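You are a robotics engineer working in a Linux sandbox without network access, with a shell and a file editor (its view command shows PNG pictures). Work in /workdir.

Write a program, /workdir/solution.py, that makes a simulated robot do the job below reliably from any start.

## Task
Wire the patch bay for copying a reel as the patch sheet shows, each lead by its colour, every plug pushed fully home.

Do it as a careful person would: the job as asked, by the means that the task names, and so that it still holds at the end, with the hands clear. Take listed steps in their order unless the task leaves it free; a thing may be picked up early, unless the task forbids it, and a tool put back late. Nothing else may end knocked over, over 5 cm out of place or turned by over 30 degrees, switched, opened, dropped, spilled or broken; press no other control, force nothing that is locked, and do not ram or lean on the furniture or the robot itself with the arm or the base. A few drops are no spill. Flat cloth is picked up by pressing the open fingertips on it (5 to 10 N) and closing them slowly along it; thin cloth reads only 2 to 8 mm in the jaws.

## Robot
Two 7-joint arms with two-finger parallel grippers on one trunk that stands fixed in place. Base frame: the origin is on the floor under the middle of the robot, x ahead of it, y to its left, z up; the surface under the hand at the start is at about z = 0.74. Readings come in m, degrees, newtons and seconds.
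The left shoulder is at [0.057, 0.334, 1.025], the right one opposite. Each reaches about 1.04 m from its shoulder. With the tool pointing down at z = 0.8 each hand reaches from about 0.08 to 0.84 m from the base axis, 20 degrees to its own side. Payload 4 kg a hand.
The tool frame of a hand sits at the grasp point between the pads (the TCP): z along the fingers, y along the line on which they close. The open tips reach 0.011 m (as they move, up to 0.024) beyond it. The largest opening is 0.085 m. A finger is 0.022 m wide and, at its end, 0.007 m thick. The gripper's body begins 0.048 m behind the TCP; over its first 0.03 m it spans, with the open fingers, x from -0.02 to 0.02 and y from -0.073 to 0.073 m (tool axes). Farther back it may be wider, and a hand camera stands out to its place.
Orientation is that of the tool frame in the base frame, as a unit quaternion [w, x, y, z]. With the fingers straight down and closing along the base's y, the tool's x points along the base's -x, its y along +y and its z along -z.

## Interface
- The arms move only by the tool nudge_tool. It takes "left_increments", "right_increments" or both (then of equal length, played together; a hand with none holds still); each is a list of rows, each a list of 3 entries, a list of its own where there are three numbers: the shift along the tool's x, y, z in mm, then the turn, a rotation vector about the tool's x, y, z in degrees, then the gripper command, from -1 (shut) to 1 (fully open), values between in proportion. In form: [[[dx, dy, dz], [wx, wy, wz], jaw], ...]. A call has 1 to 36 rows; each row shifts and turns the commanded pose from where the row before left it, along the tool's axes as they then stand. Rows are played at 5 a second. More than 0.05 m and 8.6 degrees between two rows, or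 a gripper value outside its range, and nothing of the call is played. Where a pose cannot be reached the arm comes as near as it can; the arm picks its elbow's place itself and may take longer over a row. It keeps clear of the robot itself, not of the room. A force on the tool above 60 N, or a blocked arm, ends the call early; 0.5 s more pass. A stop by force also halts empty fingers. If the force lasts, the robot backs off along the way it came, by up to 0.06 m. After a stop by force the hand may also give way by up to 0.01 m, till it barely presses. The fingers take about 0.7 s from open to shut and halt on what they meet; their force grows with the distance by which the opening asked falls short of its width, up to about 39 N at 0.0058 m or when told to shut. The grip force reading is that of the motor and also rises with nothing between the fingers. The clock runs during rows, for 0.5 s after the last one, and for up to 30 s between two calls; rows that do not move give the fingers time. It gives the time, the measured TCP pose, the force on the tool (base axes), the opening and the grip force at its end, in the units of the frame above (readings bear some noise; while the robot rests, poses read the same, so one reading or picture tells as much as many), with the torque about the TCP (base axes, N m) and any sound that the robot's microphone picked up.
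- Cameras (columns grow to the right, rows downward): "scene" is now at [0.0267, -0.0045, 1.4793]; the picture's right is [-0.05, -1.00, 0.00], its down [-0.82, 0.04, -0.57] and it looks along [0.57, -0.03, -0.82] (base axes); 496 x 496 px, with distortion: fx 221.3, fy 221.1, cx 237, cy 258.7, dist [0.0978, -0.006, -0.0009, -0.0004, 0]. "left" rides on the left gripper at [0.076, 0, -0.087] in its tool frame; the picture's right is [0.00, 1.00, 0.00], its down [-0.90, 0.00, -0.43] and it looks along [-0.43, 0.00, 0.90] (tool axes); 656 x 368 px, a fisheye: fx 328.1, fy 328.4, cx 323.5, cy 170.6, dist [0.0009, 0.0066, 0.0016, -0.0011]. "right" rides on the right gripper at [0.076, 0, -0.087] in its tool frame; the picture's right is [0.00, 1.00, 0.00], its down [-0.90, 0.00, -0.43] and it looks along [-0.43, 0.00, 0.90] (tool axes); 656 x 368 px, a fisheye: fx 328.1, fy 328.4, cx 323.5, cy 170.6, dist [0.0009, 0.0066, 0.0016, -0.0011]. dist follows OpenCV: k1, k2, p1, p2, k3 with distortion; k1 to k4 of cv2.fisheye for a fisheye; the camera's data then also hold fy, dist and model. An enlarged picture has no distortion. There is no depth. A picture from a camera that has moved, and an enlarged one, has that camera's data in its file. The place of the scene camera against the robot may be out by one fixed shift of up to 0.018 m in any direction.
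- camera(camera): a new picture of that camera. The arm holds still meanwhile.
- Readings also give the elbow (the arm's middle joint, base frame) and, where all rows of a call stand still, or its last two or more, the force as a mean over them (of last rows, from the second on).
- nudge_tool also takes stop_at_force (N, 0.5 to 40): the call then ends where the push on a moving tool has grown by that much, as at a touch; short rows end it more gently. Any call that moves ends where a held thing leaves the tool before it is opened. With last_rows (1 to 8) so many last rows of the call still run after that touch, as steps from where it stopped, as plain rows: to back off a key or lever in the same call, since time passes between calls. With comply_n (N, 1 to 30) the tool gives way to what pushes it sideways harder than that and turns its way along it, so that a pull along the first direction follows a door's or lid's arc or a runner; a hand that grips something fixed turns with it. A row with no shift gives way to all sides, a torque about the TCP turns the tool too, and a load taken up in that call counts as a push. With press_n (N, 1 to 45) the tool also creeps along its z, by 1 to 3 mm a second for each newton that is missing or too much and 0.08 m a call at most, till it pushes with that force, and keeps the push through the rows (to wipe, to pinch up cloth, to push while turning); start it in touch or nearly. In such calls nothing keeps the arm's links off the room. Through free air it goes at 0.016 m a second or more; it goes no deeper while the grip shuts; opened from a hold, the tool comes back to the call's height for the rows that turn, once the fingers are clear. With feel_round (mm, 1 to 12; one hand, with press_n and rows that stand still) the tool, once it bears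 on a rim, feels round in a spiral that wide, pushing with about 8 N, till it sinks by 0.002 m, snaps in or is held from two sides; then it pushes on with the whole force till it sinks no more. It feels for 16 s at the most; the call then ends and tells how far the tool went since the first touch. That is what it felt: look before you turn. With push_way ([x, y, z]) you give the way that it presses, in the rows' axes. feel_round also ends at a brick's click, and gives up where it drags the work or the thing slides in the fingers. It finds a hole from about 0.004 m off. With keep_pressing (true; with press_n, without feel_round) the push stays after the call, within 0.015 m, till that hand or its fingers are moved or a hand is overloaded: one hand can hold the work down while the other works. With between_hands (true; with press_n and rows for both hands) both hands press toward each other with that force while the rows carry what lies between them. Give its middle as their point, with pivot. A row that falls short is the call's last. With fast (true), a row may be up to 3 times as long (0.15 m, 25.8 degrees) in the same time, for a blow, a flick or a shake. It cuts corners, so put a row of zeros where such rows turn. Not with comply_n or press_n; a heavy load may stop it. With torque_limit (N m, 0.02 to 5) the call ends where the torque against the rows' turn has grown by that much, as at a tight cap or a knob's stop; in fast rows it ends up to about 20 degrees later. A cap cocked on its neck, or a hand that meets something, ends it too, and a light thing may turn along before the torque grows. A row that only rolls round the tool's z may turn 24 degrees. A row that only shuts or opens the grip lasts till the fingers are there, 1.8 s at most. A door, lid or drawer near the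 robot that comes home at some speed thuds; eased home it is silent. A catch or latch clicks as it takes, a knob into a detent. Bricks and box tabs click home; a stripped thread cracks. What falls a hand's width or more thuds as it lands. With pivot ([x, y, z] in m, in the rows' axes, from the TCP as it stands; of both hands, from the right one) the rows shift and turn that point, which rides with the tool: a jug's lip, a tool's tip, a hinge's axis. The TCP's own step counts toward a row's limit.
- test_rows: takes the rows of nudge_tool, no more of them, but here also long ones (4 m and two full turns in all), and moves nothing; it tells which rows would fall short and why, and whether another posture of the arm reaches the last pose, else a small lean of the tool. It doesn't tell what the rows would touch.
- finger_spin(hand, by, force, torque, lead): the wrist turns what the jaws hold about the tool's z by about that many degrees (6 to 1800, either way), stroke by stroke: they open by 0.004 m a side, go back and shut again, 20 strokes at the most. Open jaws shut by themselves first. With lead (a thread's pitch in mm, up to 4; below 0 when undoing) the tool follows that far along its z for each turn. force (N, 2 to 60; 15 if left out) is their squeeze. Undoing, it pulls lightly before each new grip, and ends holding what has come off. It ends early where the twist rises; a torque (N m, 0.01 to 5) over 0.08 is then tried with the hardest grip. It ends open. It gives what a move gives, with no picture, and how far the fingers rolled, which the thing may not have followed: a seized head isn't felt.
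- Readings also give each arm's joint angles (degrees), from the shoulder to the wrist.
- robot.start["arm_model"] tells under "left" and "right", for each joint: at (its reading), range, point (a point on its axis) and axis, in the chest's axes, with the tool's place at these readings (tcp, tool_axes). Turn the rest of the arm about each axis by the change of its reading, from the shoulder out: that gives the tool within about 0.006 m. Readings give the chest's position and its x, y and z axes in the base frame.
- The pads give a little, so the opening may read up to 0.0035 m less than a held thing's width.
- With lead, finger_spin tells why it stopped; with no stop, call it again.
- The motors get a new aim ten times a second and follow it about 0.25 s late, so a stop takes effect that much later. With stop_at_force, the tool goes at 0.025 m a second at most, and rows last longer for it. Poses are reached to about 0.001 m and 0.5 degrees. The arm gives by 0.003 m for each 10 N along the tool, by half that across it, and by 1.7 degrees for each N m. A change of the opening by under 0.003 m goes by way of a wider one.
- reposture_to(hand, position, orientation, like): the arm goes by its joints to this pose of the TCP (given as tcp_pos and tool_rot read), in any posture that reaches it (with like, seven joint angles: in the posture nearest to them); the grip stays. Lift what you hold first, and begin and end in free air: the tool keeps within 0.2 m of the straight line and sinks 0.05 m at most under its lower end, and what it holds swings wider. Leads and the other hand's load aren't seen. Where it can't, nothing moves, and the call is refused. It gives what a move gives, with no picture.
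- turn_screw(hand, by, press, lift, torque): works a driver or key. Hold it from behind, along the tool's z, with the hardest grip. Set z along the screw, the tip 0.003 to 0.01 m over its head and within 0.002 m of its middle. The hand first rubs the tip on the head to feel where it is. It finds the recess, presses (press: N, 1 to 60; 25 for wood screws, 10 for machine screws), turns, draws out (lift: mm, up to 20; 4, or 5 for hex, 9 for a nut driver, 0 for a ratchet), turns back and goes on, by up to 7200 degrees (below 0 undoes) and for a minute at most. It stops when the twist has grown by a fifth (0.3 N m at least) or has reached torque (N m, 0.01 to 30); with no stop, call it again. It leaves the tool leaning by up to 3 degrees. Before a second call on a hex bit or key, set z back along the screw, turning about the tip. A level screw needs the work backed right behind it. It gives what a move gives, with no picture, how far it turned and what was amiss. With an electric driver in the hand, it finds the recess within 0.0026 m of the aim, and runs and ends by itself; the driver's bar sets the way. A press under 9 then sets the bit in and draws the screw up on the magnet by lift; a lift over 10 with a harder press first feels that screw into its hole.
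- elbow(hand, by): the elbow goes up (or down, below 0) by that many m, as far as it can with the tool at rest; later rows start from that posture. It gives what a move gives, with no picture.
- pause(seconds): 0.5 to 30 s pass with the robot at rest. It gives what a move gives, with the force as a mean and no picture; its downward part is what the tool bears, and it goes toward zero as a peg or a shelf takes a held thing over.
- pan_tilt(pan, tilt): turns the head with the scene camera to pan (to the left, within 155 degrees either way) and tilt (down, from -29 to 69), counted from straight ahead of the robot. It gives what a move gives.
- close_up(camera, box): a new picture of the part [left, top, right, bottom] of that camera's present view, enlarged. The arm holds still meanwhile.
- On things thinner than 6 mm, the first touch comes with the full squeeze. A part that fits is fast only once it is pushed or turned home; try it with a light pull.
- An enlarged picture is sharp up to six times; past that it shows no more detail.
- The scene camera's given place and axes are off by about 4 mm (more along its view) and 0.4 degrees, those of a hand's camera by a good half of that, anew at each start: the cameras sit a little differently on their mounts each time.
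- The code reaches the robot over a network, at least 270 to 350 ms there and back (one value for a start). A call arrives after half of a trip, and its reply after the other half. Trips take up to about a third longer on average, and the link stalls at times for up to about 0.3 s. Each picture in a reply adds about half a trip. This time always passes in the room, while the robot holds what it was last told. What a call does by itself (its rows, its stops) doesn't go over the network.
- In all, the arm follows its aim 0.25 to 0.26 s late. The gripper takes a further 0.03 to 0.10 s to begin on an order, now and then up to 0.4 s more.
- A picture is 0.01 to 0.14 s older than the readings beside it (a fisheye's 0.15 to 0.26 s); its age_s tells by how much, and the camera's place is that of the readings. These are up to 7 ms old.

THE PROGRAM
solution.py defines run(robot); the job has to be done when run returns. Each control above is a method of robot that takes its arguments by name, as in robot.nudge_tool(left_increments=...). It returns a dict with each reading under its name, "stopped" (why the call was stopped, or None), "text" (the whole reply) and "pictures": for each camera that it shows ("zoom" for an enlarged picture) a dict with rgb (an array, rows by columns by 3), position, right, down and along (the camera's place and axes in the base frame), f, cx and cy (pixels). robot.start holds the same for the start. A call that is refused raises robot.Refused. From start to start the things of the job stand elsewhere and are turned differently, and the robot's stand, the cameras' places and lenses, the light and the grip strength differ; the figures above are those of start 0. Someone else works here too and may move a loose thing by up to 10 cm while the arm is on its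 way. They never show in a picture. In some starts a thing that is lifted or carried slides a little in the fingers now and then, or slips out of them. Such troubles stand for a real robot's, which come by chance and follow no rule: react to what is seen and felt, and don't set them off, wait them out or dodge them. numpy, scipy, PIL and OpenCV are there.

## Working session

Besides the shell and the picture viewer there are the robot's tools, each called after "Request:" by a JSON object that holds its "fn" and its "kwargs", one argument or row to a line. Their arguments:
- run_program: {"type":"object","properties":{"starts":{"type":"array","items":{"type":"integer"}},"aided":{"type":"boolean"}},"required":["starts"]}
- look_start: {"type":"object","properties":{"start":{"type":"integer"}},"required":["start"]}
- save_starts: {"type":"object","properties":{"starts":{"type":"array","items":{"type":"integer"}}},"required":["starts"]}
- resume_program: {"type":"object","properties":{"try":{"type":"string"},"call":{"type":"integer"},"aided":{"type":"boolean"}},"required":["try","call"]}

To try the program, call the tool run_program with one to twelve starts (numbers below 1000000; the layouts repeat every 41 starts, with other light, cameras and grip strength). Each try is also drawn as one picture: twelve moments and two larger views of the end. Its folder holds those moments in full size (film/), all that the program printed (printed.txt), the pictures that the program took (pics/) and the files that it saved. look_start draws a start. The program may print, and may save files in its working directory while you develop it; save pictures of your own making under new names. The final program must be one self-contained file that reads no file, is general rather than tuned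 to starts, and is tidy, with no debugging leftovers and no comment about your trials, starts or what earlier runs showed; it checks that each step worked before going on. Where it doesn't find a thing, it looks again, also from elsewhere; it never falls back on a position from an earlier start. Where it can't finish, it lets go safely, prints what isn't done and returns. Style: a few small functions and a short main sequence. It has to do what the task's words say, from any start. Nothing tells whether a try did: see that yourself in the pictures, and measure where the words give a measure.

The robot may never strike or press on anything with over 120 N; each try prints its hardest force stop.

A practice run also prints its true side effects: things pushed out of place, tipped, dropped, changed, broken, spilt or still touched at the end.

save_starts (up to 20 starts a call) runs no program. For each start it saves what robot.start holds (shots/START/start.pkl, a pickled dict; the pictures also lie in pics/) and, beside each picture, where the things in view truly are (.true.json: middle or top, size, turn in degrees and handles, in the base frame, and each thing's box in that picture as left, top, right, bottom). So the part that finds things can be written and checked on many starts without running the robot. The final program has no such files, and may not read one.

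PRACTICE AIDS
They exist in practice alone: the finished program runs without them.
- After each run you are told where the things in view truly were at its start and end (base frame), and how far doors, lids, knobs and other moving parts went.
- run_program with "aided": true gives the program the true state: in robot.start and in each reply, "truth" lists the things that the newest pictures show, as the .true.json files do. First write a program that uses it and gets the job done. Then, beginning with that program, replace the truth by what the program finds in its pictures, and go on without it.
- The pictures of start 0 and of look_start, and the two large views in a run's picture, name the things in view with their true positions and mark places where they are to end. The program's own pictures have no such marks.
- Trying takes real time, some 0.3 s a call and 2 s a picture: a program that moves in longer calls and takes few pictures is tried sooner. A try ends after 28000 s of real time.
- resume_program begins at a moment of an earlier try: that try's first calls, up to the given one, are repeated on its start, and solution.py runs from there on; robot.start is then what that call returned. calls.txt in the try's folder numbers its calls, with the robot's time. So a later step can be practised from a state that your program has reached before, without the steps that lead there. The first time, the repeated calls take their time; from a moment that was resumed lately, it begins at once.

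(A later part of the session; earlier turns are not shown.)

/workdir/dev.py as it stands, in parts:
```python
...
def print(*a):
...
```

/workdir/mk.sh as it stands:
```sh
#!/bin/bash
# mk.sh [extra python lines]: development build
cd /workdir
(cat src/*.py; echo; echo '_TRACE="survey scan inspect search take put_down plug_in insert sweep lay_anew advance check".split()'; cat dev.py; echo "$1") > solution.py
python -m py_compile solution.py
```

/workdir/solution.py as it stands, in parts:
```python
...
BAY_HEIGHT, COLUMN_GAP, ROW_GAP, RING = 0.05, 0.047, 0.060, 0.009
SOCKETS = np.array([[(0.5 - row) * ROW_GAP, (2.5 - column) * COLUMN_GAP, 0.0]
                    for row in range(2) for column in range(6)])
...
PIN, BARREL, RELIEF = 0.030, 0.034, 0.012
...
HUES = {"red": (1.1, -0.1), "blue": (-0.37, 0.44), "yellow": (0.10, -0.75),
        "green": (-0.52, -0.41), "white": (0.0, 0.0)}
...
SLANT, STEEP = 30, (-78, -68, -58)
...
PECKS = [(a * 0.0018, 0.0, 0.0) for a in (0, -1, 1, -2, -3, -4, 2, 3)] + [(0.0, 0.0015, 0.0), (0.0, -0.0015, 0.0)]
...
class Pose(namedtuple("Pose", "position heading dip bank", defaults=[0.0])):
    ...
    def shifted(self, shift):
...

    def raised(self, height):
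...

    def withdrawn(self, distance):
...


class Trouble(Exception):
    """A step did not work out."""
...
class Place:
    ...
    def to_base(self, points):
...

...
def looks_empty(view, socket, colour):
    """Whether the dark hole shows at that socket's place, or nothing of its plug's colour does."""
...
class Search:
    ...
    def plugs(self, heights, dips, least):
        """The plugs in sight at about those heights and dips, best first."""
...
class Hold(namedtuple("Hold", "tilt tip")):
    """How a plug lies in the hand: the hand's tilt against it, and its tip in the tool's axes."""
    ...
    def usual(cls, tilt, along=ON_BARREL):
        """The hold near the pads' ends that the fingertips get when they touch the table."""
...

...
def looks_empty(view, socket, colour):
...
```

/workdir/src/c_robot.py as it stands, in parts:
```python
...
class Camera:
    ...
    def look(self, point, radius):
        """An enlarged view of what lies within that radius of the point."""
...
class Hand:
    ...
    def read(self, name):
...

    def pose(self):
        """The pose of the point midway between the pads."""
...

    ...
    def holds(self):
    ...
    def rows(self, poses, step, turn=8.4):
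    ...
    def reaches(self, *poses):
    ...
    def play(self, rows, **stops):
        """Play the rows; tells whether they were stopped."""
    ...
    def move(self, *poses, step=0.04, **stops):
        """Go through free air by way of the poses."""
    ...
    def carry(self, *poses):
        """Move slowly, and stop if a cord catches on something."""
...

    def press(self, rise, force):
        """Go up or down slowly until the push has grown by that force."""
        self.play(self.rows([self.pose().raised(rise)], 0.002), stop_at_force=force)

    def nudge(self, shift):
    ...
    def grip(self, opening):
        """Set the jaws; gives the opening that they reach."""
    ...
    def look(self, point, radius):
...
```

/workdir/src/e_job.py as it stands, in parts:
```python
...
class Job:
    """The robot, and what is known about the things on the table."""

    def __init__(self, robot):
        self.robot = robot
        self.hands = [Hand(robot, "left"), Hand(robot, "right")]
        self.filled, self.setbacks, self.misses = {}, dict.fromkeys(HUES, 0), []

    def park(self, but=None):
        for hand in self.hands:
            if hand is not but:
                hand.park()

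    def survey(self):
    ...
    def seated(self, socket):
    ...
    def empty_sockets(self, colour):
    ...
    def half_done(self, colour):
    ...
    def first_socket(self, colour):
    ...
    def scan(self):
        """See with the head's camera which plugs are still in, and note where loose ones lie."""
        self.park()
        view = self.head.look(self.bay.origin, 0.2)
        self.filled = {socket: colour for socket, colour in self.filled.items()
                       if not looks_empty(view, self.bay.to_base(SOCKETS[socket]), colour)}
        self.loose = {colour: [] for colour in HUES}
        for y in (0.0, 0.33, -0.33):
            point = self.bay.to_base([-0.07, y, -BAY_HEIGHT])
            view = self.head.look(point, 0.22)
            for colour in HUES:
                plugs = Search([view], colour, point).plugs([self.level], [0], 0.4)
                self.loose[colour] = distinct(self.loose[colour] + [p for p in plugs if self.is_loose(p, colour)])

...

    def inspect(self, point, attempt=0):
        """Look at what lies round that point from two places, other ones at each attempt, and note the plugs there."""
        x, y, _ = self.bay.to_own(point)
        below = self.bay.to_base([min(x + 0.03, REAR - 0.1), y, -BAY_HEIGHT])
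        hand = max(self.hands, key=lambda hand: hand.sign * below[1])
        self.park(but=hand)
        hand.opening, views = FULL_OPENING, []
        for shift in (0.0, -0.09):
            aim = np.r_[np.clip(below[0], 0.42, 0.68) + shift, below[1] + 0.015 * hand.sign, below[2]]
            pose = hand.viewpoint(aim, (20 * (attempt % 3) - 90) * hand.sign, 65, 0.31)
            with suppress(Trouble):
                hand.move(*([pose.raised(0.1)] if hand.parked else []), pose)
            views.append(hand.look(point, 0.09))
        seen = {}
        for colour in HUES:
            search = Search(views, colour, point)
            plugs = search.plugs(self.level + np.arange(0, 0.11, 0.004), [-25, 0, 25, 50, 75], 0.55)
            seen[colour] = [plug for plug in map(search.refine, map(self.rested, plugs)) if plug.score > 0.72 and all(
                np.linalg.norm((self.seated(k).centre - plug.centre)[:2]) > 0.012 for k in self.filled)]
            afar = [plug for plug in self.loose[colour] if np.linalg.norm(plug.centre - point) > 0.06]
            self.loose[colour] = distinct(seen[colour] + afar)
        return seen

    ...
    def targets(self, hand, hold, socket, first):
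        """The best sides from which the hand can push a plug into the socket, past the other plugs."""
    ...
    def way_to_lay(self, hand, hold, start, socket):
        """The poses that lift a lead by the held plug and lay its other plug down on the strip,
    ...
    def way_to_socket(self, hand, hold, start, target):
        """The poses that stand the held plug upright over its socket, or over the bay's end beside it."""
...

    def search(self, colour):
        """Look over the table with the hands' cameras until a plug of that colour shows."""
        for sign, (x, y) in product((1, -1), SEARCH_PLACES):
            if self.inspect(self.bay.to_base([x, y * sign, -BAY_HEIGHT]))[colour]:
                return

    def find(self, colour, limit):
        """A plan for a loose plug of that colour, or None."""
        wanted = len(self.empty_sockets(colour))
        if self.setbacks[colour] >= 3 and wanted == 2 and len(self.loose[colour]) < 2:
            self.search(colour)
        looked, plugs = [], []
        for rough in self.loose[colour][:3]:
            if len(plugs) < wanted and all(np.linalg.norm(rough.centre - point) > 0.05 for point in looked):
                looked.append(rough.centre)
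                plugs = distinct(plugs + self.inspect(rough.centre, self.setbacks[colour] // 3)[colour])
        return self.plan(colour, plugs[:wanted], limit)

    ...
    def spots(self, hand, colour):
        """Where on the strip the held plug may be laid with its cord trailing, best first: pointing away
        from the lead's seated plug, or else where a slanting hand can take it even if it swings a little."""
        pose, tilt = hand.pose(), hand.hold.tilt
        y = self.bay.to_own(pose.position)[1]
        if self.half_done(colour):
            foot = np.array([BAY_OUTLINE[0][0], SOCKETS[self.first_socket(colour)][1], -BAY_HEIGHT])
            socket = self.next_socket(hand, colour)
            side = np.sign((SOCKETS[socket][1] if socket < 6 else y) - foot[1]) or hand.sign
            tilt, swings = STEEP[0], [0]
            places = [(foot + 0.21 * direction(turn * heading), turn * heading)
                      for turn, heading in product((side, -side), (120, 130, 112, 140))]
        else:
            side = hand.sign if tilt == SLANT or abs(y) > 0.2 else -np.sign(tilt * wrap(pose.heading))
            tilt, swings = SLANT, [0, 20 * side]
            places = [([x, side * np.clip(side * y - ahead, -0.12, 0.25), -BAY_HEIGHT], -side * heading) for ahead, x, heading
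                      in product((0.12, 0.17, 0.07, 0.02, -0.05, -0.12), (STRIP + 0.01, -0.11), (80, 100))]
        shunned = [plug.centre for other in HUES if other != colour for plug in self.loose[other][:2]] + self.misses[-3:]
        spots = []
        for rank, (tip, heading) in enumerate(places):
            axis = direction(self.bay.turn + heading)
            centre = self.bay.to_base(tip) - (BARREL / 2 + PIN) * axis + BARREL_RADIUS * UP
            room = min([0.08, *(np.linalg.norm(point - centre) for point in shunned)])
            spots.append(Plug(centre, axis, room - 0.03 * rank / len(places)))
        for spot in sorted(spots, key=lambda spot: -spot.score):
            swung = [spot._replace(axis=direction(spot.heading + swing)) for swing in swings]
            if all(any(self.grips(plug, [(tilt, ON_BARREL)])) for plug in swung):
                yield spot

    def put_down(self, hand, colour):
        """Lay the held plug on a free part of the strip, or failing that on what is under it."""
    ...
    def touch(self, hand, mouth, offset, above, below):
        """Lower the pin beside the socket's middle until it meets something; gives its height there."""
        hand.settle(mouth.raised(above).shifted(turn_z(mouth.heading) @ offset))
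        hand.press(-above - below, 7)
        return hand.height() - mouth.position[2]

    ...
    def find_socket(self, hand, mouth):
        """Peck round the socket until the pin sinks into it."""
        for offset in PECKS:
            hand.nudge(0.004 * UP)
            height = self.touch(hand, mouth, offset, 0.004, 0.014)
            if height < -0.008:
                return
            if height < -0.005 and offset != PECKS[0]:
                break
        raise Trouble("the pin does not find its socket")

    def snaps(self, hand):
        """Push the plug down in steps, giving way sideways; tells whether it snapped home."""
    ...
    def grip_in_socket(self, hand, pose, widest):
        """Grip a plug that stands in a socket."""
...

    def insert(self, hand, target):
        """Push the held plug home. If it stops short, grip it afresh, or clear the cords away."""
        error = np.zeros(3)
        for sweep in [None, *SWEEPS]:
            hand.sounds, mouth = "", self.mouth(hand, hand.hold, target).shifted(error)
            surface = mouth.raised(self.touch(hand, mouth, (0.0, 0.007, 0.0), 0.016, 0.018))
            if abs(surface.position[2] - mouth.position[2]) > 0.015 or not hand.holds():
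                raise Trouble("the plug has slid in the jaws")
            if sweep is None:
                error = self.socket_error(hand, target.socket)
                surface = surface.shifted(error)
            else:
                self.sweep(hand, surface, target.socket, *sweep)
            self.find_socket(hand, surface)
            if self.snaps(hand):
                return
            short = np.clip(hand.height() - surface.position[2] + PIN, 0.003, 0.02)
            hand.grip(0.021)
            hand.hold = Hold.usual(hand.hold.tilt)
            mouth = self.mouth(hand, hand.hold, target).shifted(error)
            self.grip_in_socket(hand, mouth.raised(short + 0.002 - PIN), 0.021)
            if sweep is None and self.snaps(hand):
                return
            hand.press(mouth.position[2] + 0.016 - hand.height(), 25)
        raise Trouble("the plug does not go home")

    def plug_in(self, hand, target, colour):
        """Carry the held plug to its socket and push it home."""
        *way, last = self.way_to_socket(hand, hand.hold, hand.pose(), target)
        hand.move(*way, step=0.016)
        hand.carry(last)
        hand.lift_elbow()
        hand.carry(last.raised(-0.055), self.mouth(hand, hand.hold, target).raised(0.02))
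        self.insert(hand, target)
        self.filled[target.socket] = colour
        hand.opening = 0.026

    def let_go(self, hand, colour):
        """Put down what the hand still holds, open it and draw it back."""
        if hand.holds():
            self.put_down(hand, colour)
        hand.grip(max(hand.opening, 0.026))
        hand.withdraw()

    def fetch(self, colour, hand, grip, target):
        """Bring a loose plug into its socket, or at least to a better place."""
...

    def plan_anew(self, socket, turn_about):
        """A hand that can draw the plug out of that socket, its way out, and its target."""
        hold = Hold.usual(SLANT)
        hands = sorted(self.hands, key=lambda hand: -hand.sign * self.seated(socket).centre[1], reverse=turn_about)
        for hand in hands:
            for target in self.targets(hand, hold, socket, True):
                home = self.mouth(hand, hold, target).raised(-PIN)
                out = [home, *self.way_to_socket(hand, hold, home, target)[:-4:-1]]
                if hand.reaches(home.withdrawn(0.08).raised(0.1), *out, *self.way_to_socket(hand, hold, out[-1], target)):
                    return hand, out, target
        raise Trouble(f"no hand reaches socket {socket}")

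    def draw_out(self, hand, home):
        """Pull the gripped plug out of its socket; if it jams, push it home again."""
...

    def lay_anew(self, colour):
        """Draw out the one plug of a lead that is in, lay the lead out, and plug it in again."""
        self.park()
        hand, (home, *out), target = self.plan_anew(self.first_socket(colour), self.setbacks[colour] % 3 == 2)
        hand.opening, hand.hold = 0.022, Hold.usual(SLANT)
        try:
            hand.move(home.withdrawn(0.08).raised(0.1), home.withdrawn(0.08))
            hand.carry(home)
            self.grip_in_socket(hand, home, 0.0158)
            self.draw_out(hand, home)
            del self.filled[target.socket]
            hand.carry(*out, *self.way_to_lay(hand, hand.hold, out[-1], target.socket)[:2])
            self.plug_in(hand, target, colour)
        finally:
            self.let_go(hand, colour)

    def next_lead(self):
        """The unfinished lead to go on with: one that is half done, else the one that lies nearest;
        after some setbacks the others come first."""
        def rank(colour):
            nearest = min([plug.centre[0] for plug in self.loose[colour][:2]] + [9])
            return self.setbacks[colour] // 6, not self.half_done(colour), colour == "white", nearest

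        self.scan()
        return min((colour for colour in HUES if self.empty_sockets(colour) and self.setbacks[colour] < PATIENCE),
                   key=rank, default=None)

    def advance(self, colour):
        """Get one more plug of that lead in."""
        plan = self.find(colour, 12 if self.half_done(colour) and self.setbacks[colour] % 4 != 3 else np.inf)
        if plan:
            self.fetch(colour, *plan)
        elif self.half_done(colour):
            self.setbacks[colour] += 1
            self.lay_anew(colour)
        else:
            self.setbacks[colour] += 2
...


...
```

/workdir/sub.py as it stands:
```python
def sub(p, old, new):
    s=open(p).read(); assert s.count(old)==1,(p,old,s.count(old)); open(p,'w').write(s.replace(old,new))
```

```bash
cd /workdir && python - <<'E'
from sub import sub
J='src/e_job.py'; R='src/c_robot.py'
sub(R,'''    def press(self, rise, force):
        """Go up or down slowly until the push has grown by that force."""
        self.play(self.rows([self.pose().raised(rise)], 0.002), stop_at_force=force)''',
'''    def press(self, rise, force, step=0.002):
        """Go up or down slowly until the push has grown by that force."""
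        self.play(self.rows([self.pose().raised(rise)], step), stop_at_force=force)''')
sub(J,'''    """The robot, and what is known about the things on the table."""
''','''    """The robot, and what is known about the things on the table.

    filled is {socket: colour} for the plugs that are home, and short is {colour: socket}
    for those that may have been left standing partly in."""
''')
sub(J,'''        self.filled, self.setbacks, self.misses = {}, dict.fromkeys(HUES, 0), []''',
'''        self.filled, self.short, self.setbacks, self.misses = {}, {}, dict.fromkeys(HUES, 0), []''')
sub(J,'''        view = self.head.look(self.bay.origin, 0.2)
        self.filled = {socket: colour for socket, colour in self.filled.items()
                       if not looks_empty(view, self.bay.to_base(SOCKETS[socket]), colour)}
''','''        view, places = self.head.look(self.bay.origin, 0.2), self.bay.to_base(SOCKETS)
        self.filled = {k: colour for k, colour in self.filled.items() if not looks_empty(view, places[k], colour)}
        self.short = {colour: k for colour, k in self.short.items() if not looks_empty(view, places[k], colour)}
''')
sub(J,'''    def inspect(self, point, attempt=0):
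        """Look at what lies round that point from two places, other ones at each attempt, and note the plugs there."""''',
'''    def inspect(self, point, attempt):
        """Look at what lies round that point from two places and note the plugs there.
        Later attempts look from other places and are content with a poorer fit."""''')
sub(J,'''        seen = {}
        for colour in HUES:''','''        seen, least = {}, 0.66 if attempt else 0.72
        for colour in HUES:''')
sub(J,"if plug.score > 0.72 and all(","if plug.score > least and all(")
sub(J,'''    def search(self, colour):''','''    def search(self, colour, attempt):''')
sub(J,"-BAY_HEIGHT]))[colour]:","-BAY_HEIGHT]), attempt)[colour]:")
sub(J,'''        wanted = len(self.empty_sockets(colour))
        if self.setbacks[colour] >= 3 and wanted == 2 and len(self.loose[colour]) < 2:
            self.search(colour)''','''        wanted, attempt = len(self.empty_sockets(colour)), self.setbacks[colour] // 3
        if attempt and wanted == 2 and len(self.loose[colour]) < 2:
            self.search(colour, attempt)''')
sub(J,"self.inspect(rough.centre, self.setbacks[colour] // 3)","self.inspect(rough.centre, attempt)")
sub(J,"shunned = [plug.centre for other in HUES if other != colour for plug in self.loose[other][:2]] + self.misses[-3:]",
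"shunned = [plug.centre for plugs in self.loose.values() for plug in plugs[:2]] + self.misses[-3:]")
sub(J,'''        """Lower the pin beside the socket's middle until it meets something; gives its height there."""''',
'''        """Lower the pin beside the socket's middle until it meets something, so gently that the plug
        does not turn in the jaws; gives its height there."""''')
sub(J,"hand.press(-above - below, 7)","hand.press(-above - below, 3, step=0.001)")
sub(J,'''            height = self.touch(hand, mouth, offset, 0.004, 0.014)
            if height < -0.008:
                return
            if height < -0.005 and offset != PECKS[0]:
                break
''','''            height = self.touch(hand, mouth, offset, 0.004, 0.012)
            if -0.008 < height < -0.0006:
                hand.press(-0.012 - height, 7)
                height = hand.height() - mouth.position[2]
            if height <= -0.008:
                return
            if height < -0.005 and offset != PECKS[0]:
                break
''')
sub(J,'''    def insert(self, hand, target):''','''    def draw_out(self, hand, height):
        """Pull the gripped plug out of its socket and up to that height, giving way sideways."""
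        for _ in range(3):
            hand.press(height - hand.height(), 30)
            if hand.read("gripper_width") < 0.012:
                break
            if hand.height() > height - 0.01:
                return
            hand.nudge(np.r_[0.00015 * np.array(hand.read("force")[:2]), 0.002])
        hand.grip(0.026)
        raise Trouble("the plug jams in its socket")

    def insert(self, hand, target):''')
sub(J,'''            if self.snaps(hand):
                return
            short = np.clip(hand.height() - surface.position[2] + PIN, 0.003, 0.02)
            hand.grip(0.021)
            hand.hold = Hold.usual(hand.hold.tilt)
            mouth = self.mouth(hand, hand.hold, target).shifted(error)
            self.grip_in_socket(hand, mouth.raised(short + 0.002 - PIN), 0.021)
            if sweep is None and self.snaps(hand):
                return
            hand.press(mouth.position[2] + 0.016 - hand.height(), 25)
''','''            for _ in range(1 if sweep else 2):
                if self.snaps(hand):
                    return
                gap = np.clip(hand.height() - surface.position[2] + PIN, 0.003, 0.02)
                hand.grip(0.021)
                hand.hold = Hold.usual(hand.hold.tilt)
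                mouth = self.mouth(hand, hand.hold, target).shifted(error)
                self.grip_in_socket(hand, mouth.raised(gap + 0.002 - PIN), 0.021)
            self.draw_out(hand, mouth.position[2] + 0.016)
''')
sub(J,'''        self.insert(hand, target)
        self.filled[target.socket] = colour
        hand.opening = 0.026
''','''        self.short[colour] = target.socket
        self.insert(hand, target)
        self.filled[self.short.pop(colour)] = colour
        hand.opening = 0.026
''')
sub(J,'''        if hand.holds():
            self.put_down(hand, colour)''','''        if hand.holds():
            self.short.pop(colour, None)
            self.put_down(hand, colour)''')
s=open(J).read()
a=s.index('    def plan_anew'); b=s.index('    def next_lead')
s=s[:a]+'''    def plan_replug(self, colour, socket):
        """A hand that can draw the plug out of that socket, its way out, and its target."""
        hold, first = Hold.usual(SLANT), not self.filled.keys() & set(self.wiring[colour]) - {socket}
        hands = sorted(self.hands, key=lambda hand: -hand.sign * self.seated(socket).centre[1])
        for hand in reversed(hands) if self.setbacks[colour] % 3 == 2 else hands:
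            for target in self.targets(hand, hold, socket, first):
                home = self.mouth(hand, hold, target).raised(-PIN)
                out = [home, *self.way_to_socket(hand, hold, home, target)[:-4:-1]]
                if hand.reaches(home.withdrawn(0.08).raised(0.1), *out, *self.way_to_socket(hand, hold, out[-1], target)):
                    return hand, out, target
        raise Trouble(f"no hand reaches socket {socket}")

    def replug(self, colour, socket):
        """Draw a plug out of its socket and plug it in again; if the lead's other plug is loose, lay it out anew."""
        self.park()
        hand, (home, *out), target = self.plan_replug(colour, socket)
        hand.opening, hand.hold = 0.022, Hold.usual(SLANT)
        try:
            hand.move(home.withdrawn(0.08).raised(0.1), home.withdrawn(0.08))
            hand.carry(home)
            self.grip_in_socket(hand, home, 0.0158)
            self.filled.pop(socket, None)
            self.short[colour] = socket
            self.draw_out(hand, home.position[2] + PIN + 0.01)
            if target.first:
                hand.carry(*out, *self.way_to_lay(hand, hand.hold, out[-1], socket)[:2])
            self.plug_in(hand, target, colour)
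        finally:
            self.let_go(hand, colour)

'''+s[b:]
open(J,'w').write(s)
sub(J,'''        plan = self.find(colour, 12 if self.half_done(colour) and self.setbacks[colour] % 4 != 3 else np.inf)
        if plan:
            self.fetch(colour, *plan)
        elif self.half_done(colour):
            self.setbacks[colour] += 1
            self.lay_anew(colour)
''','''        limit = 12 if self.half_done(colour) and self.setbacks[colour] % 4 != 3 else np.inf
        if colour in self.short:
            self.replug(colour, self.short.pop(colour))
        elif plan := self.find(colour, limit):
            self.fetch(colour, *plan)
        elif self.half_done(colour):
            self.setbacks[colour] += 1
            self.replug(colour, self.first_socket(colour))
''')
E
sed -i 's/lay_anew/replug/g' mk.sh br.sh; grep -n "lay_anew\|plan_anew" *.py *.sh src/*.py | grep -v -e solution.py -e '^old' | cut -c1-140; cat br.sh | head -30
```

```text
land.py:9:        if '> lay_anew' in l: how='anew'
t10.py:31:        s+=' anew '+j.plan_anew(j.wiring[c][0],False)[0].side
#!/bin/bash
# brief log
python - "$@" <<'P'
import sys,re
for run in sys.argv[1].split(','):
  pk=0; out=run; cur=None
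  for l in open(f'/workdir/runs/{run}/log.txt'):
    m=re.match(r'\[(\d+) (\d+)\] +(.*)',l)
    if not m:
        if 'Error' in l: out+=' | '+l.strip()[:150]
        continue
    n,t,l=m.groups(); l=re.sub(r' +',' ',l); s=None
    if l.startswith('peck'): pk+=1; continue
    if l.startswith('> advance'):
        c=l[11:-1]
        if c!=cur: print(out); out=f'@{n} t{t} '+c; cur=c
        continue
    if l.startswith('> take'): s='@'+n+re.sub(r'> take \[(\w)\w+, G\(P\(\[[^]]*\] (h\S+) d(\S+) s(\S\S\S\S).* tilt (\S+) along (\S+) bank (\S+)\).*',r' take \1 \2 d\3 s\4 t\5 a\6 b\7 ',l).replace(' d0 ',' ').replace(' d-0 ',' ').replace(' a0.0 ',' ').replace(' b0 ',' ').strip()
    if l.startswith('> plug_in'): s=re.sub(r'.*T\((.*)\).*',r'to \1',l)
    if l.startswith(('> put_down','> sweep','> search','> replug','> check ')): s=l.split()[1]
    if l.startswith('home'): s=f'p{pk} '+re.sub(r'\[[^]]*\] ?','',l); pk=0
    if l.startswith(('Not done','Trying','Giving','Not plugged','The bay','FORCE','REFUSED','SHORT','REACH','FILLED','NOTE')): s=(f'p{pk} ' if pk else '')+f'@{n} t{t} '+re.sub(r'the \w+ plug had to be moved first','moved',l.replace('Not done: ','!! ').replace('Trying again: ','!! '))[:100]; pk=0
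    if l.startswith('EXTRA') and "{'heard': 'snap'}" not in l and '{} None' not in l: s=f'@{n} '+re.sub('; the commanded pose.*','',l[6:]).replace('nudge_tool','').replace('the force on the tool changed by as much as was asked','force')[:80]
    if l.startswith('NOTE'): s=l[5:]
    if s: out+=' | '+s
  print(out)
P
```

```bash
cd /workdir && python - <<'E'
from sub import sub
J='src/e_job.py'
sub(J,"hold, first = Hold.usual(SLANT), not self.filled.keys() & set(self.wiring[colour]) - {socket}",
"hold, first = Hold.usual(SLANT), all(k == socket or k not in self.filled for k in self.wiring[colour])")
E
cat > hook_short.py <<'E'
_S["limit"]=3000
_fs = Job.find_socket
def _fs2(s, hand, mouth):
    _fs(s, hand, mouth)
    _S["ins"] = _S.get("ins", 0) + 1
    if int(s.robot.start["left_tcp_pos"][0] * 1e4) % 3 == 0 and _S["ins"] in (3, 7, 11):
        print("NOTE INJECT"); hand.press(-0.013, 15); hand.grip(0.026); raise Trouble("injected")
Job.find_socket = _fs2
E
./mk.sh "$(cat hook_short.py)" && python t14.py 3 18 2>&1 | tail -3 | cut -c1-200
```

```text
 3 0.555 -0.041 | b r30>2h185 r-78>8h185 | y l80 l30>3h175 l-78>11h175 | r l30>0h175 l-78>10h175 | g r30>4h185 r-78>6h185 | w l30>7h175 r-78>5h258
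18 0.605 -0.091 | b r30>2h185 r-78>8h185 | y r80 l30>3h175 l-78>11h175 | r l30>0h175 l-78>10h175 | g r30>4h185 r-78>6h185 | w l80 l30>7h175 r-78>5h258
```

Request:
{"fn": "run_program", "kwargs": {
  "starts": [59,46,61,62,64,65,67,68,70,71,73,77],
  "aided": true
}}

```text
start 59: the program ran to its end; ended at 1243 s after 548 calls; force stops 0; side effects: none; picture: runs/031_start59/film.png
truly, at the start (base frame, m): patch lead middle [0.568, 0.31, 0.743]; jack plug middle [0.514, 0.191, 0.747], turned 150.0 degrees; jack plug middle [0.556, 0.18, 0.747], turned 92.0 degrees; patch lead middle [0.413, -0.362, 0.743]; jack plug middle [0.403, -0.231, 0.747], turned 54.0 degrees; jack plug middle [0.446, -0.235, 0.747], turned 156.0 degrees; patch lead middle [0.373, 0.111, 0.742]; jack plug middle [0.428, -0.008, 0.747], turned -146.0 degrees; jack plug middle [0.464, 0.017, 0.747], turned -146.0 degrees; patch lead middle [0.591, -0.478, 0.743]; jack plug middle [0.564, -0.35, 0.747], turned 169.0 degrees; jack plug middle [0.608, -0.348, 0.747], turned 90.0 degrees; patch lead middle [0.694, 0.313, 0.743]; jack plug middle [0.643, 0.193, 0.747], turned 107.0 degrees; jack plug middle [0.686, 0.183, 0.747], turned 156.0 degrees; return box leaflet middle [0.831, 0.15, 0.873], turned 90.0 degrees
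truly, at the end (base frame, m): patch lead middle [0.598, -0.037, 0.871]; jack plug middle [0.635, 0.026, 0.798], turned 171.0 degrees; jack plug middle [0.575, -0.161, 0.798], turned -48.0 degrees; patch lead middle [0.577, -0.119, 0.843]; jack plug middle [0.635, -0.068, 0.798], turned 4.0 degrees; jack plug middle [0.575, -0.067, 0.798], turned -18.0 degrees; patch lead middle [0.627, -0.17, 0.835]; jack plug middle [0.635, -0.115, 0.798], turned 168.0 degrees; jack plug middle [0.575, -0.208, 0.798], turned -156.0 degrees; patch lead middle [0.589, -0.094, 0.831]; jack plug middle [0.635, -0.161, 0.798], turned 3.0 degrees; jack plug middle [0.575, 0.027, 0.798], turned -25.0 degrees; patch lead middle [0.605, -0.095, 0.847]; jack plug middle [0.575, -0.021, 0.798], turned 176.0 degrees; jack plug middle [0.635, -0.208, 0.798], turned -3.0 degrees

start 46: the program ran to its end; ended at 1216 s after 549 calls; force stops 0; side effects: none; picture: runs/031_start46/film.png
truly, at the start (base frame, m): patch lead middle [0.666, 0.377, 0.743]; jack plug middle [0.617, 0.256, 0.747], turned 153.0 degrees; jack plug middle [0.66, 0.246, 0.747], turned 86.0 degrees; patch lead middle [0.477, -0.358, 0.742]; jack plug middle [0.532, -0.239, 0.747], turned -34.0 degrees; jack plug middle [0.568, -0.264, 0.747], turned -34.0 degrees; patch lead middle [0.578, 0.155, 0.743]; jack plug middle [0.555, 0.027, 0.747], turned 154.0 degrees; jack plug middle [0.598, 0.026, 0.747], turned 158.0 degrees; patch lead middle [0.67, -0.447, 0.743]; jack plug middle [0.686, -0.316, 0.747], turned 150.0 degrees; jack plug middle [0.728, -0.329, 0.747], turned 71.0 degrees; patch lead middle [0.795, 0.378, 0.743]; jack plug middle [0.755, 0.253, 0.747], turned 73.0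 degrees; jack plug middle [0.798, 0.247, 0.747], turned 155.0 degrees; patch sheet middle [0.89, -0.31, 0.873], turned -93.0 degrees
truly, at the end (base frame, m): patch lead middle [0.714, 0.009, 0.835]; jack plug middle [0.735, 0.076, 0.798], turned 170.0 degrees; jack plug middle [0.675, -0.111, 0.798], turned -27.0 degrees; patch lead middle [0.687, -0.068, 0.823]; jack plug middle [0.735, -0.018, 0.798], turned 10.0 degrees; jack plug middle [0.675, -0.018, 0.798], turned -13.0 degrees; patch lead middle [0.746, -0.116, 0.825]; jack plug middle [0.735, -0.065, 0.798], turned -179.0 degrees; jack plug middle [0.675, -0.159, 0.798], turned -157.0 degrees; patch lead middle [0.722, -0.025, 0.872]; jack plug middle [0.735, -0.111, 0.798], turned 10.0 degrees; jack plug middle [0.675, 0.077, 0.798], turned 12.0 degrees; patch lead middle [0.696, -0.058, 0.861]; jack plug middle [0.675, 0.029, 0.798], turned 173.0 degrees; jack plug middle [0.735, -0.158, 0.798], turned -20.0 degrees

start 61: the program ran to its end; ended at 1170 s after 539 calls; force stops 0; side effects: none; picture: runs/031_start61/film.png
truly, at the start (base frame, m): patch lead middle [0.626, 0.305, 0.743]; jack plug middle [0.566, 0.188, 0.747], turned 148.0 degrees; jack plug middle [0.608, 0.175, 0.747], turned 92.0 degrees; patch lead middle [0.45, -0.234, 0.743]; jack plug middle [0.499, -0.112, 0.747], turned -11.0 degrees; jack plug middle [0.536, -0.135, 0.747], turned 109.0 degrees; patch lead middle [0.484, 0.216, 0.743]; jack plug middle [0.45, 0.09, 0.747], turned 140.0 degrees; jack plug middle [0.494, 0.086, 0.747], turned 157.0 degrees; patch lead middle [0.637, -0.483, 0.743]; jack plug middle [0.593, -0.36, 0.747], turned 177.0 degrees; jack plug middle [0.636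, -0.352, 0.747], turned 98.0 degrees; patch lead middle [0.694, 0.298, 0.743]; jack plug middle [0.661, 0.171, 0.747], turned 77.0 degrees; jack plug middle [0.705, 0.168, 0.747], turned 158.0 degrees; return box leaflet middle [0.881, 0.15, 0.873], turned 90.0 degrees
truly, at the end (base frame, m): patch lead middle [0.637, -0.048, 0.901]; jack plug middle [0.685, 0.026, 0.798], turned 178.0 degrees; jack plug middle [0.625, -0.161, 0.798], turned -46.0 degrees; patch lead middle [0.64, -0.128, 0.826]; jack plug middle [0.685, -0.068, 0.798], turned -5.0 degrees; jack plug middle [0.625, -0.068, 0.798], turned -24.0 degrees; patch lead middle [0.695, -0.164, 0.824]; jack plug middle [0.685, -0.114, 0.798], turned 177.0 degrees; jack plug middle [0.625, -0.209, 0.798], turned -157.0 degrees; patch lead middle [0.638, -0.094, 0.841]; jack plug middle [0.685, -0.161, 0.798], turned 4.0 degrees; jack plug middle [0.625, 0.026, 0.798], turned -32.0 degrees; patch lead middle [0.62, -0.105, 0.854]; jack plug middle [0.625, -0.021, 0.798], turned 171.0 degrees; jack plug middle [0.685, -0.209, 0.798], turned -10.0 degrees

start 62: the program ran to its end; ended at 1059 s after 480 calls; force stops 0; side effects: none; picture: runs/031_start62/film.png
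truly, at the start (base frame, m): patch lead middle [0.552, 0.285, 0.743]; jack plug middle [0.581, 0.157, 0.747], turned -172.0 degrees; jack plug middle [0.622, 0.174, 0.747], turned 129.0 degrees; patch lead middle [0.495, -0.295, 0.743]; jack plug middle [0.507, -0.164, 0.747], turned 44.0 degrees; jack plug middle [0.55, -0.176, 0.747], turned 146.0 degrees; patch lead middle [0.416, 0.088, 0.741]; jack plug middle [0.475, -0.03, 0.747], turned -144.0 degrees; jack plug middle [0.51, -0.003, 0.747], turned -144.0 degrees; patch lead middle [0.579, -0.469, 0.743]; jack plug middle [0.565, -0.339, 0.747], turned 163.0 degrees; jack plug middle [0.609, -0.342, 0.747], turned 84.0 degrees; patch lead middle [0.682, 0.306, 0.743]; jack plug middle [0.669, 0.176, 0.747], turned 86.0 degrees; jack plug middle [0.713, 0.179, 0.747], turned 168.0 degrees
truly, at the end (base frame, m): patch lead middle [0.671, -0.055, 0.903]; jack plug middle [0.685, 0.026, 0.798], turned 170.0 degrees; jack plug middle [0.625, -0.161, 0.798], turned -43.0 degrees; patch lead middle [0.631, -0.069, 0.823]; jack plug middle [0.685, -0.067, 0.798], turned 0.0 degrees; jack plug middle [0.625, -0.068, 0.798], turned -12.0 degrees; patch lead middle [0.675, -0.153, 0.831]; jack plug middle [0.625, -0.209, 0.798], turned 47.0 degrees; jack plug middle [0.685, -0.115, 0.798], turned 168.0 degrees; patch lead middle [0.63, -0.086, 0.826]; jack plug middle [0.685, -0.161, 0.798], turned 8.0 degrees; jack plug middle [0.625, 0.026, 0.798], turned -31.0 degrees; patch lead middle [0.621, -0.105, 0.851]; jack plug middle [0.625, -0.021, 0.798], turned 176.0 degrees; jack plug middle [0.685, -0.208, 0.798], turned -4.0 degrees

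start 64: the program ran to its end; ended at 1121 s after 516 calls; force stops 0; side effects: none; picture: runs/031_start64/film.png
truly, at the start (base frame, m): patch lead middle [0.679, 0.402, 0.743]; jack plug middle [0.651, 0.273, 0.747], turned 162.0 degrees; jack plug middle [0.695, 0.272, 0.747], turned 104.0 degrees; patch lead middle [0.508, -0.183, 0.743]; jack plug middle [0.563, -0.064, 0.747], turned 35.0 degrees; jack plug middle [0.599, -0.089, 0.747], turned 127.0 degrees; patch lead middle [0.562, 0.352, 0.743]; jack plug middle [0.563, 0.221, 0.747], turned 155.0 degrees; jack plug middle [0.606, 0.228, 0.747], turned 172.0 degrees; patch lead middle [0.658, -0.36, 0.743]; jack plug middle [0.647, -0.229, 0.747], turned 162.0 degrees; jack plug middle [0.691, -0.233, 0.747], turned 83.0 degrees; patch lead middle [0.8, 0.363, 0.743]; jack plug middle [0.757, 0.242, 0.747], turned 82.0 degrees; jack plug middle [0.799, 0.23, 0.747], turned 155.0 degrees; patch sheet middle [0.901, -0.213, 0.873], turned -83.0 degrees
truly, at the end (base frame, m): patch lead middle [0.699, 0.066, 0.851]; jack plug middle [0.735, 0.126, 0.798], turned -176.0 degrees; jack plug middle [0.675, -0.061, 0.798], turned -84.0 degrees; patch lead middle [0.694, -0.012, 0.822]; jack plug middle [0.735, 0.033, 0.798], turned -1.0 degrees; jack plug middle [0.675, 0.033, 0.798], turned -13.0 degrees; patch lead middle [0.723, -0.092, 0.85]; jack plug middle [0.735, -0.015, 0.798], turned 176.0 degrees; jack plug middle [0.675, -0.109, 0.798], turned -151.0 degrees; patch lead middle [0.717, 0.02, 0.827]; jack plug middle [0.735, -0.061, 0.798], turned 12.0 degrees; jack plug middle [0.675, 0.127, 0.798], turned 13.0 degrees; patch lead middle [0.69, -0.013, 0.862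]; jack plug middle [0.675, 0.079, 0.798], turned 178.0 degrees; jack plug middle [0.735, -0.109, 0.798], turned -20.0 degrees

start 65: the program ran to its end; ended at 1696 s after 809 calls; force stops 0; side effects: none; picture: runs/031_start65/film.png
truly, at the start (base frame, m): patch lead middle [0.594, 0.272, 0.743]; jack plug middle [0.59, 0.141, 0.748], turned 153.0 degrees; jack plug middle [0.634, 0.147, 0.747], turned 132.0 degrees; patch lead middle [0.467, -0.301, 0.743]; jack plug middle [0.451, -0.171, 0.747], turned 57.0 degrees; jack plug middle [0.495, -0.173, 0.747], turned 158.0 degrees; patch lead middle [0.567, 0.053, 0.743]; jack plug middle [0.473, -0.038, 0.747], turned 117.0 degrees; jack plug middle [0.508, -0.064, 0.747], turned 133.0 degrees; patch lead middle [0.678, -0.502, 0.743]; jack plug middle [0.617, -0.386, 0.747], turned -175.0 degrees; jack plug middle [0.659, -0.373, 0.747], turned 106.0 degrees; patch lead middle [0.742, 0.229, 0.743]; jack plug middle [0.685, 0.112, 0.747], turned 100.0 degrees; jack plug middle [0.727, 0.099, 0.747], turned 152.0 degrees; return box leaflet middle [0.881, 0.1, 0.873], turned 90.0 degrees
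truly, at the end (base frame, m): patch lead middle [0.661, -0.089, 0.836]; jack plug middle [0.685, -0.024, 0.798], turned 179.0 degrees; jack plug middle [0.625, -0.211, 0.798], turned -28.0 degrees; patch lead middle [0.639, -0.171, 0.843]; jack plug middle [0.685, -0.117, 0.798], turned -2.0 degrees; jack plug middle [0.625, -0.117, 0.798], turned -17.0 degrees; patch lead middle [0.703, -0.227, 0.821]; jack plug middle [0.625, -0.259, 0.798], turned -43.0 degrees; jack plug middle [0.685, -0.164, 0.798], turned 166.0 degrees; patch lead middle [0.636, -0.147, 0.832]; jack plug middle [0.685, -0.211, 0.798], turned -8.0 degrees; jack plug middle [0.625, -0.024, 0.798], turned -36.0 degrees; patch lead middle [0.644, -0.153, 0.846]; jack plug middle [0.625, -0.071, 0.798], turned 180.0 degrees; jack plug middle [0.685, -0.259, 0.798], turned -7.0 degrees

start 67: the program ran to its end; ended at 1238 s after 525 calls; force stops 0; side effects: none; picture: runs/031_start67/film.png
truly, at the start (base frame, m): patch lead middle [0.566, 0.208, 0.743]; jack plug middle [0.524, 0.083, 0.747], turned 156.0 degrees; jack plug middle [0.568, 0.077, 0.747], turned 98.0 degrees; patch lead middle [0.506, -0.4, 0.743]; jack plug middle [0.475, -0.273, 0.747], turned 63.0 degrees; jack plug middle [0.519, -0.27, 0.747], turned 165.0 degrees; patch lead middle [0.45, 0.05, 0.743]; jack plug middle [0.456, -0.08, 0.747], turned 158.0 degrees; jack plug middle [0.499, -0.071, 0.747], turned 174.0 degrees; patch lead middle [0.617, -0.503, 0.743]; jack plug middle [0.583, -0.376, 0.747], turned 172.0 degrees; jack plug middle [0.627, -0.372, 0.747], turned 93.0 degrees; patch lead middle [0.689, 0.208, 0.743]; jack plug middle [0.662, 0.08, 0.747], turned 80.0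 degrees; jack plug middle [0.706, 0.078, 0.747], turned 161.0 degrees; patch sheet middle [0.773, -0.418, 0.873], turned -95.0 degrees
truly, at the end (base frame, m): patch lead middle [0.613, -0.094, 0.853]; jack plug middle [0.635, -0.024, 0.798], turned 175.0 degrees; jack plug middle [0.575, -0.211, 0.798], turned -79.0 degrees; patch lead middle [0.593, -0.171, 0.826]; jack plug middle [0.635, -0.118, 0.798], turned -12.0 degrees; jack plug middle [0.575, -0.118, 0.798], turned -23.0 degrees; patch lead middle [0.597, -0.194, 0.819]; jack plug middle [0.635, -0.164, 0.798], turned 175.0 degrees; jack plug middle [0.575, -0.259, 0.798], turned -9.0 degrees; patch lead middle [0.606, -0.15, 0.849]; jack plug middle [0.635, -0.211, 0.798], turned 6.0 degrees; jack plug middle [0.575, -0.024, 0.798], turned -22.0 degrees; patch lead middle [0.603, -0.153, 0.849]; jack plug middle [0.575, -0.07, 0.798], turned -178.0 degrees; jack plug middle [0.635, -0.259, 0.798], turned -24.0 degrees

start 68: the program ran to its end; ended at 1339 s after 576 calls; force stops 0; side effects: none; picture: runs/031_start68/film.png
truly, at the start (base frame, m): patch lead middle [0.675, 0.254, 0.743]; jack plug middle [0.619, 0.136, 0.747], turned 149.0 degrees; jack plug middle [0.661, 0.124, 0.747], turned 93.0 degrees; patch lead middle [0.554, -0.25, 0.743]; jack plug middle [0.514, -0.125, 0.747], turned 67.0 degrees; jack plug middle [0.558, -0.119, 0.747], turned 169.0 degrees; patch lead middle [0.547, 0.125, 0.743]; jack plug middle [0.515, -0.002, 0.747], turned 141.0 degrees; jack plug middle [0.558, -0.005, 0.747], turned 158.0 degrees; patch lead middle [0.714, -0.492, 0.743]; jack plug middle [0.692, -0.362, 0.747], turned 166.0 degrees; jack plug middle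 [0.736, -0.362, 0.747], turned 87.0 degrees; patch lead middle [0.761, 0.267, 0.743]; jack plug middle [0.756, 0.136, 0.747], turned 90.0 degrees; jack plug middle [0.8, 0.142, 0.747], turned 171.0 degrees; patch sheet middle [0.874, -0.313, 0.873], turned -93.0 degrees
truly, at the end (base frame, m): patch lead middle [0.703, -0.049, 0.9]; jack plug middle [0.735, 0.026, 0.798], turned 172.0 degrees; jack plug middle [0.675, -0.161, 0.798], turned -46.0 degrees; patch lead middle [0.727, -0.109, 0.818]; jack plug middle [0.735, -0.067, 0.798], turned 3.0 degrees; jack plug middle [0.675, -0.068, 0.798], turned -8.0 degrees; patch lead middle [0.67, -0.123, 0.823]; jack plug middle [0.735, -0.115, 0.798], turned -175.0 degrees; jack plug middle [0.675, -0.208, 0.798], turned -12.0 degrees; patch lead middle [0.701, -0.097, 0.85]; jack plug middle [0.735, -0.161, 0.798], turned 3.0 degrees; jack plug middle [0.675, 0.026, 0.798], turned -31.0 degrees; patch lead middle [0.674, -0.107, 0.853]; jack plug middle [0.675, -0.021, 0.798], turned -179.0 degrees; jack plug middle [0.735, -0.208, 0.798], turned -8.0 degrees

start 70: the program ran to its end; ended at 1515 s after 663 calls; force stops 1, the hardest at 78 N; side effects: none; picture: runs/031_start70/film.png
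truly, at the start (base frame, m): patch lead middle [0.673, 0.433, 0.743]; jack plug middle [0.616, 0.315, 0.748], turned 54.0 degrees; jack plug middle [0.658, 0.303, 0.747], turned 109.0 degrees; patch lead middle [0.576, -0.137, 0.743]; jack plug middle [0.538, -0.012, 0.747], turned 66.0 degrees; jack plug middle [0.582, -0.006, 0.747], turned 168.0 degrees; patch lead middle [0.599, 0.321, 0.743]; jack plug middle [0.554, 0.213, 0.747], turned 66.0 degrees; jack plug middle [0.591, 0.189, 0.747], turned 135.0 degrees; patch lead middle [0.746, -0.329, 0.743]; jack plug middle [0.675, -0.218, 0.747], turned -171.0 degrees; jack plug middle [0.716, -0.201, 0.747], turned 110.0 degrees; patch lead middle [0.799, 0.451, 0.743]; jack plug middle [0.75, 0.333, 0.747], turned 70.0 degrees; jack plug middle [0.791, 0.319, 0.747], turned 152.0 degrees
truly, at the end (base frame, m): patch lead middle [0.67, 0.093, 0.9]; jack plug middle [0.735, 0.176, 0.798], turned 174.0 degrees; jack plug middle [0.675, -0.012, 0.806], turned -45.0 degrees; patch lead middle [0.701, 0.04, 0.83]; jack plug middle [0.735, 0.083, 0.798], turned 2.0 degrees; jack plug middle [0.675, 0.082, 0.798], turned -32.0 degrees; patch lead middle [0.692, 0.039, 0.836]; jack plug middle [0.735, 0.035, 0.798], turned 177.0 degrees; jack plug middle [0.675, -0.058, 0.798], turned -111.0 degrees; patch lead middle [0.697, 0.056, 0.85]; jack plug middle [0.735, -0.011, 0.798], turned 4.0 degrees; jack plug middle [0.675, 0.177, 0.798], turned -17.0 degrees; patch lead middle [0.695, 0.048, 0.912]; jack plug middle [0.675, 0.129, 0.798], turned -179.0 degrees; jack plug middle [0.735, -0.059, 0.798], turned 178.0 degrees

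start 71: the program ran to its end; ended at 1521 s after 688 calls; force stops 0; side effects: none; picture: runs/031_start71/film.png
truly, at the start (base frame, m): patch lead middle [0.606, 0.444, 0.743]; jack plug middle [0.622, 0.314, 0.747], turned -178.0 degrees; jack plug middle [0.664, 0.326, 0.747], turned 124.0 degrees; patch lead middle [0.496, -0.144, 0.743]; jack plug middle [0.547, -0.024, 0.747], turned -21.0 degrees; jack plug middle [0.584, -0.047, 0.747], turned 0.0 degrees; patch lead middle [0.528, 0.302, 0.743]; jack plug middle [0.554, 0.174, 0.747], turned 167.0 degrees; jack plug middle [0.595, 0.19, 0.747], turned -177.0 degrees; patch lead middle [0.702, -0.303, 0.743]; jack plug middle [0.654, -0.181, 0.747], turned 178.0 degrees; jack plug middle [0.697, -0.172, 0.747], turned 99.0 degrees; patch lead middle [0.712, 0.399, 0.743]; jack plug middle [0.745, 0.273, 0.747], turned 106.0 degrees; jack plug middle [0.785, 0.291, 0.747], turned -172.0 degrees
truly, at the end (base frame, m): patch lead middle [0.673, 0.108, 0.837]; jack plug middle [0.735, 0.176, 0.798], turned 173.0 degrees; jack plug middle [0.675, -0.011, 0.798], turned -85.0 degrees; patch lead middle [0.702, 0.04, 0.822]; jack plug middle [0.735, 0.083, 0.798], turned 0.0 degrees; jack plug middle [0.675, 0.083, 0.798], turned -16.0 degrees; patch lead middle [0.717, -0.006, 0.834]; jack plug middle [0.735, 0.035, 0.798], turned 169.0 degrees; jack plug middle [0.675, -0.059, 0.798], turned -160.0 degrees; patch lead middle [0.681, 0.055, 0.831]; jack plug middle [0.735, -0.011, 0.798], turned 0.0 degrees; jack plug middle [0.675, 0.176, 0.798], turned -40.0 degrees; patch lead middle [0.716, 0.052, 0.861]; jack plug middle [0.735, -0.059, 0.798], turned 68.0 degrees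; jack plug middle [0.675, 0.13, 0.798], turned 166.0 degrees

start 73: the program ran to its end; ended at 2434 s after 1077 calls; force stops 0; side effects: none; picture: runs/031_start73/film.png
truly, at the start (base frame, m): patch lead middle [0.496, 0.328, 0.743]; jack plug middle [0.489, 0.196, 0.747], turned 33.0 degrees; jack plug middle [0.533, 0.202, 0.747], turned 137.0 degrees; patch lead middle [0.401, -0.37, 0.743]; jack plug middle [0.447, -0.248, 0.747], turned 8.0 degrees; jack plug middle [0.485, -0.27, 0.747], turned 127.0 degrees; patch lead middle [0.47, 0.163, 0.743]; jack plug middle [0.438, 0.059, 0.747], turned 24.0 degrees; jack plug middle [0.475, 0.035, 0.747], turned 136.0 degrees; patch lead middle [0.617, -0.467, 0.743]; jack plug middle [0.588, -0.339, 0.747], turned 170.0 degrees; jack plug middle [0.632, -0.336, 0.747], turned 90.0 degrees; patch lead middle [0.697, 0.296, 0.743]; jack plug middle [0.628, 0.195, 0.747], turned 6.0 degrees; jack plug middle [0.662, 0.168, 0.747], turned 131.0 degrees; patch sheet middle [0.786, -0.315, 0.873], turned -95.0 degrees
truly, at the end (base frame, m): patch lead middle [0.621, -0.039, 0.837]; jack plug middle [0.635, 0.026, 0.798], turned 169.0 degrees; jack plug middle [0.575, -0.161, 0.798], turned -31.0 degrees; patch lead middle [0.632, -0.102, 0.832]; jack plug middle [0.635, -0.067, 0.798], turned 2.0 degrees; jack plug middle [0.575, -0.067, 0.798], turned -13.0 degrees; patch lead middle [0.421, -0.269, 0.748]; jack plug middle [0.522, -0.16, 0.747], turned -4.0 degrees; jack plug middle [0.402, -0.316, 0.748], turned 55.0 degrees; patch lead middle [0.625, -0.08, 0.856]; jack plug middle [0.635, -0.162, 0.798], turned 12.0 degrees; jack plug middle [0.575, 0.027, 0.798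], turned -15.0 degrees; patch lead middle [0.593, -0.105, 0.862]; jack plug middle [0.575, -0.02, 0.798], turned 171.0 degrees; jack plug middle [0.635, -0.208, 0.798], turned -68.0 degrees

start 77: the program ran to its end; ended at 1768 s after 760 calls; force stops 0; side effects: none; picture: runs/031_start77/film.png
truly, at the start (base frame, m): patch lead middle [0.689, 0.284, 0.743]; jack plug middle [0.63, 0.167, 0.748], turned 41.0 degrees; jack plug middle [0.672, 0.154, 0.747], turned 110.0 degrees; patch lead middle [0.541, -0.482, 0.743]; jack plug middle [0.568, -0.354, 0.747], turned 37.0 degrees; jack plug middle [0.609, -0.371, 0.747], turned 139.0 degrees; patch lead middle [0.609, 0.163, 0.743]; jack plug middle [0.572, 0.046, 0.747], turned 101.0 degrees; jack plug middle [0.613, 0.03, 0.747], turned 145.0 degrees; patch lead middle [0.786, -0.532, 0.743]; jack plug middle [0.71, -0.429, 0.747], turned -157.0 degrees; jack plug middle [0.746, -0.405, 0.747], turned 108.0 degrees; patch lead middle [0.803, 0.211, 0.743]; jack plug middle [0.752, 0.098, 0.747], turned 32.0 degrees; jack plug middle [0.791, 0.079, 0.747], turned 144.0 degrees
truly, at the end (base frame, m): patch lead middle [0.705, -0.093, 0.846]; jack plug middle [0.735, -0.023, 0.798], turned 176.0 degrees; jack plug middle [0.675, -0.211, 0.798], turned 28.0 degrees; patch lead middle [0.681, -0.104, 0.818]; jack plug middle [0.735, -0.117, 0.798], turned 4.0 degrees; jack plug middle [0.675, -0.118, 0.798], turned -21.0 degrees; patch lead middle [0.694, -0.178, 0.824]; jack plug middle [0.735, -0.164, 0.798], turned 176.0 degrees; jack plug middle [0.675, -0.259, 0.798], turned -10.0 degrees; patch lead middle [0.689, -0.151, 0.837]; jack plug middle [0.735, -0.211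, 0.798], turned 5.0 degrees; jack plug middle [0.675, -0.024, 0.798], turned -8.0 degrees; patch lead middle [0.667, -0.157, 0.866]; jack plug middle [0.675, -0.071, 0.798], turned -177.0 degrees; jack plug middle [0.735, -0.259, 0.798], turned 51.0 degrees
```

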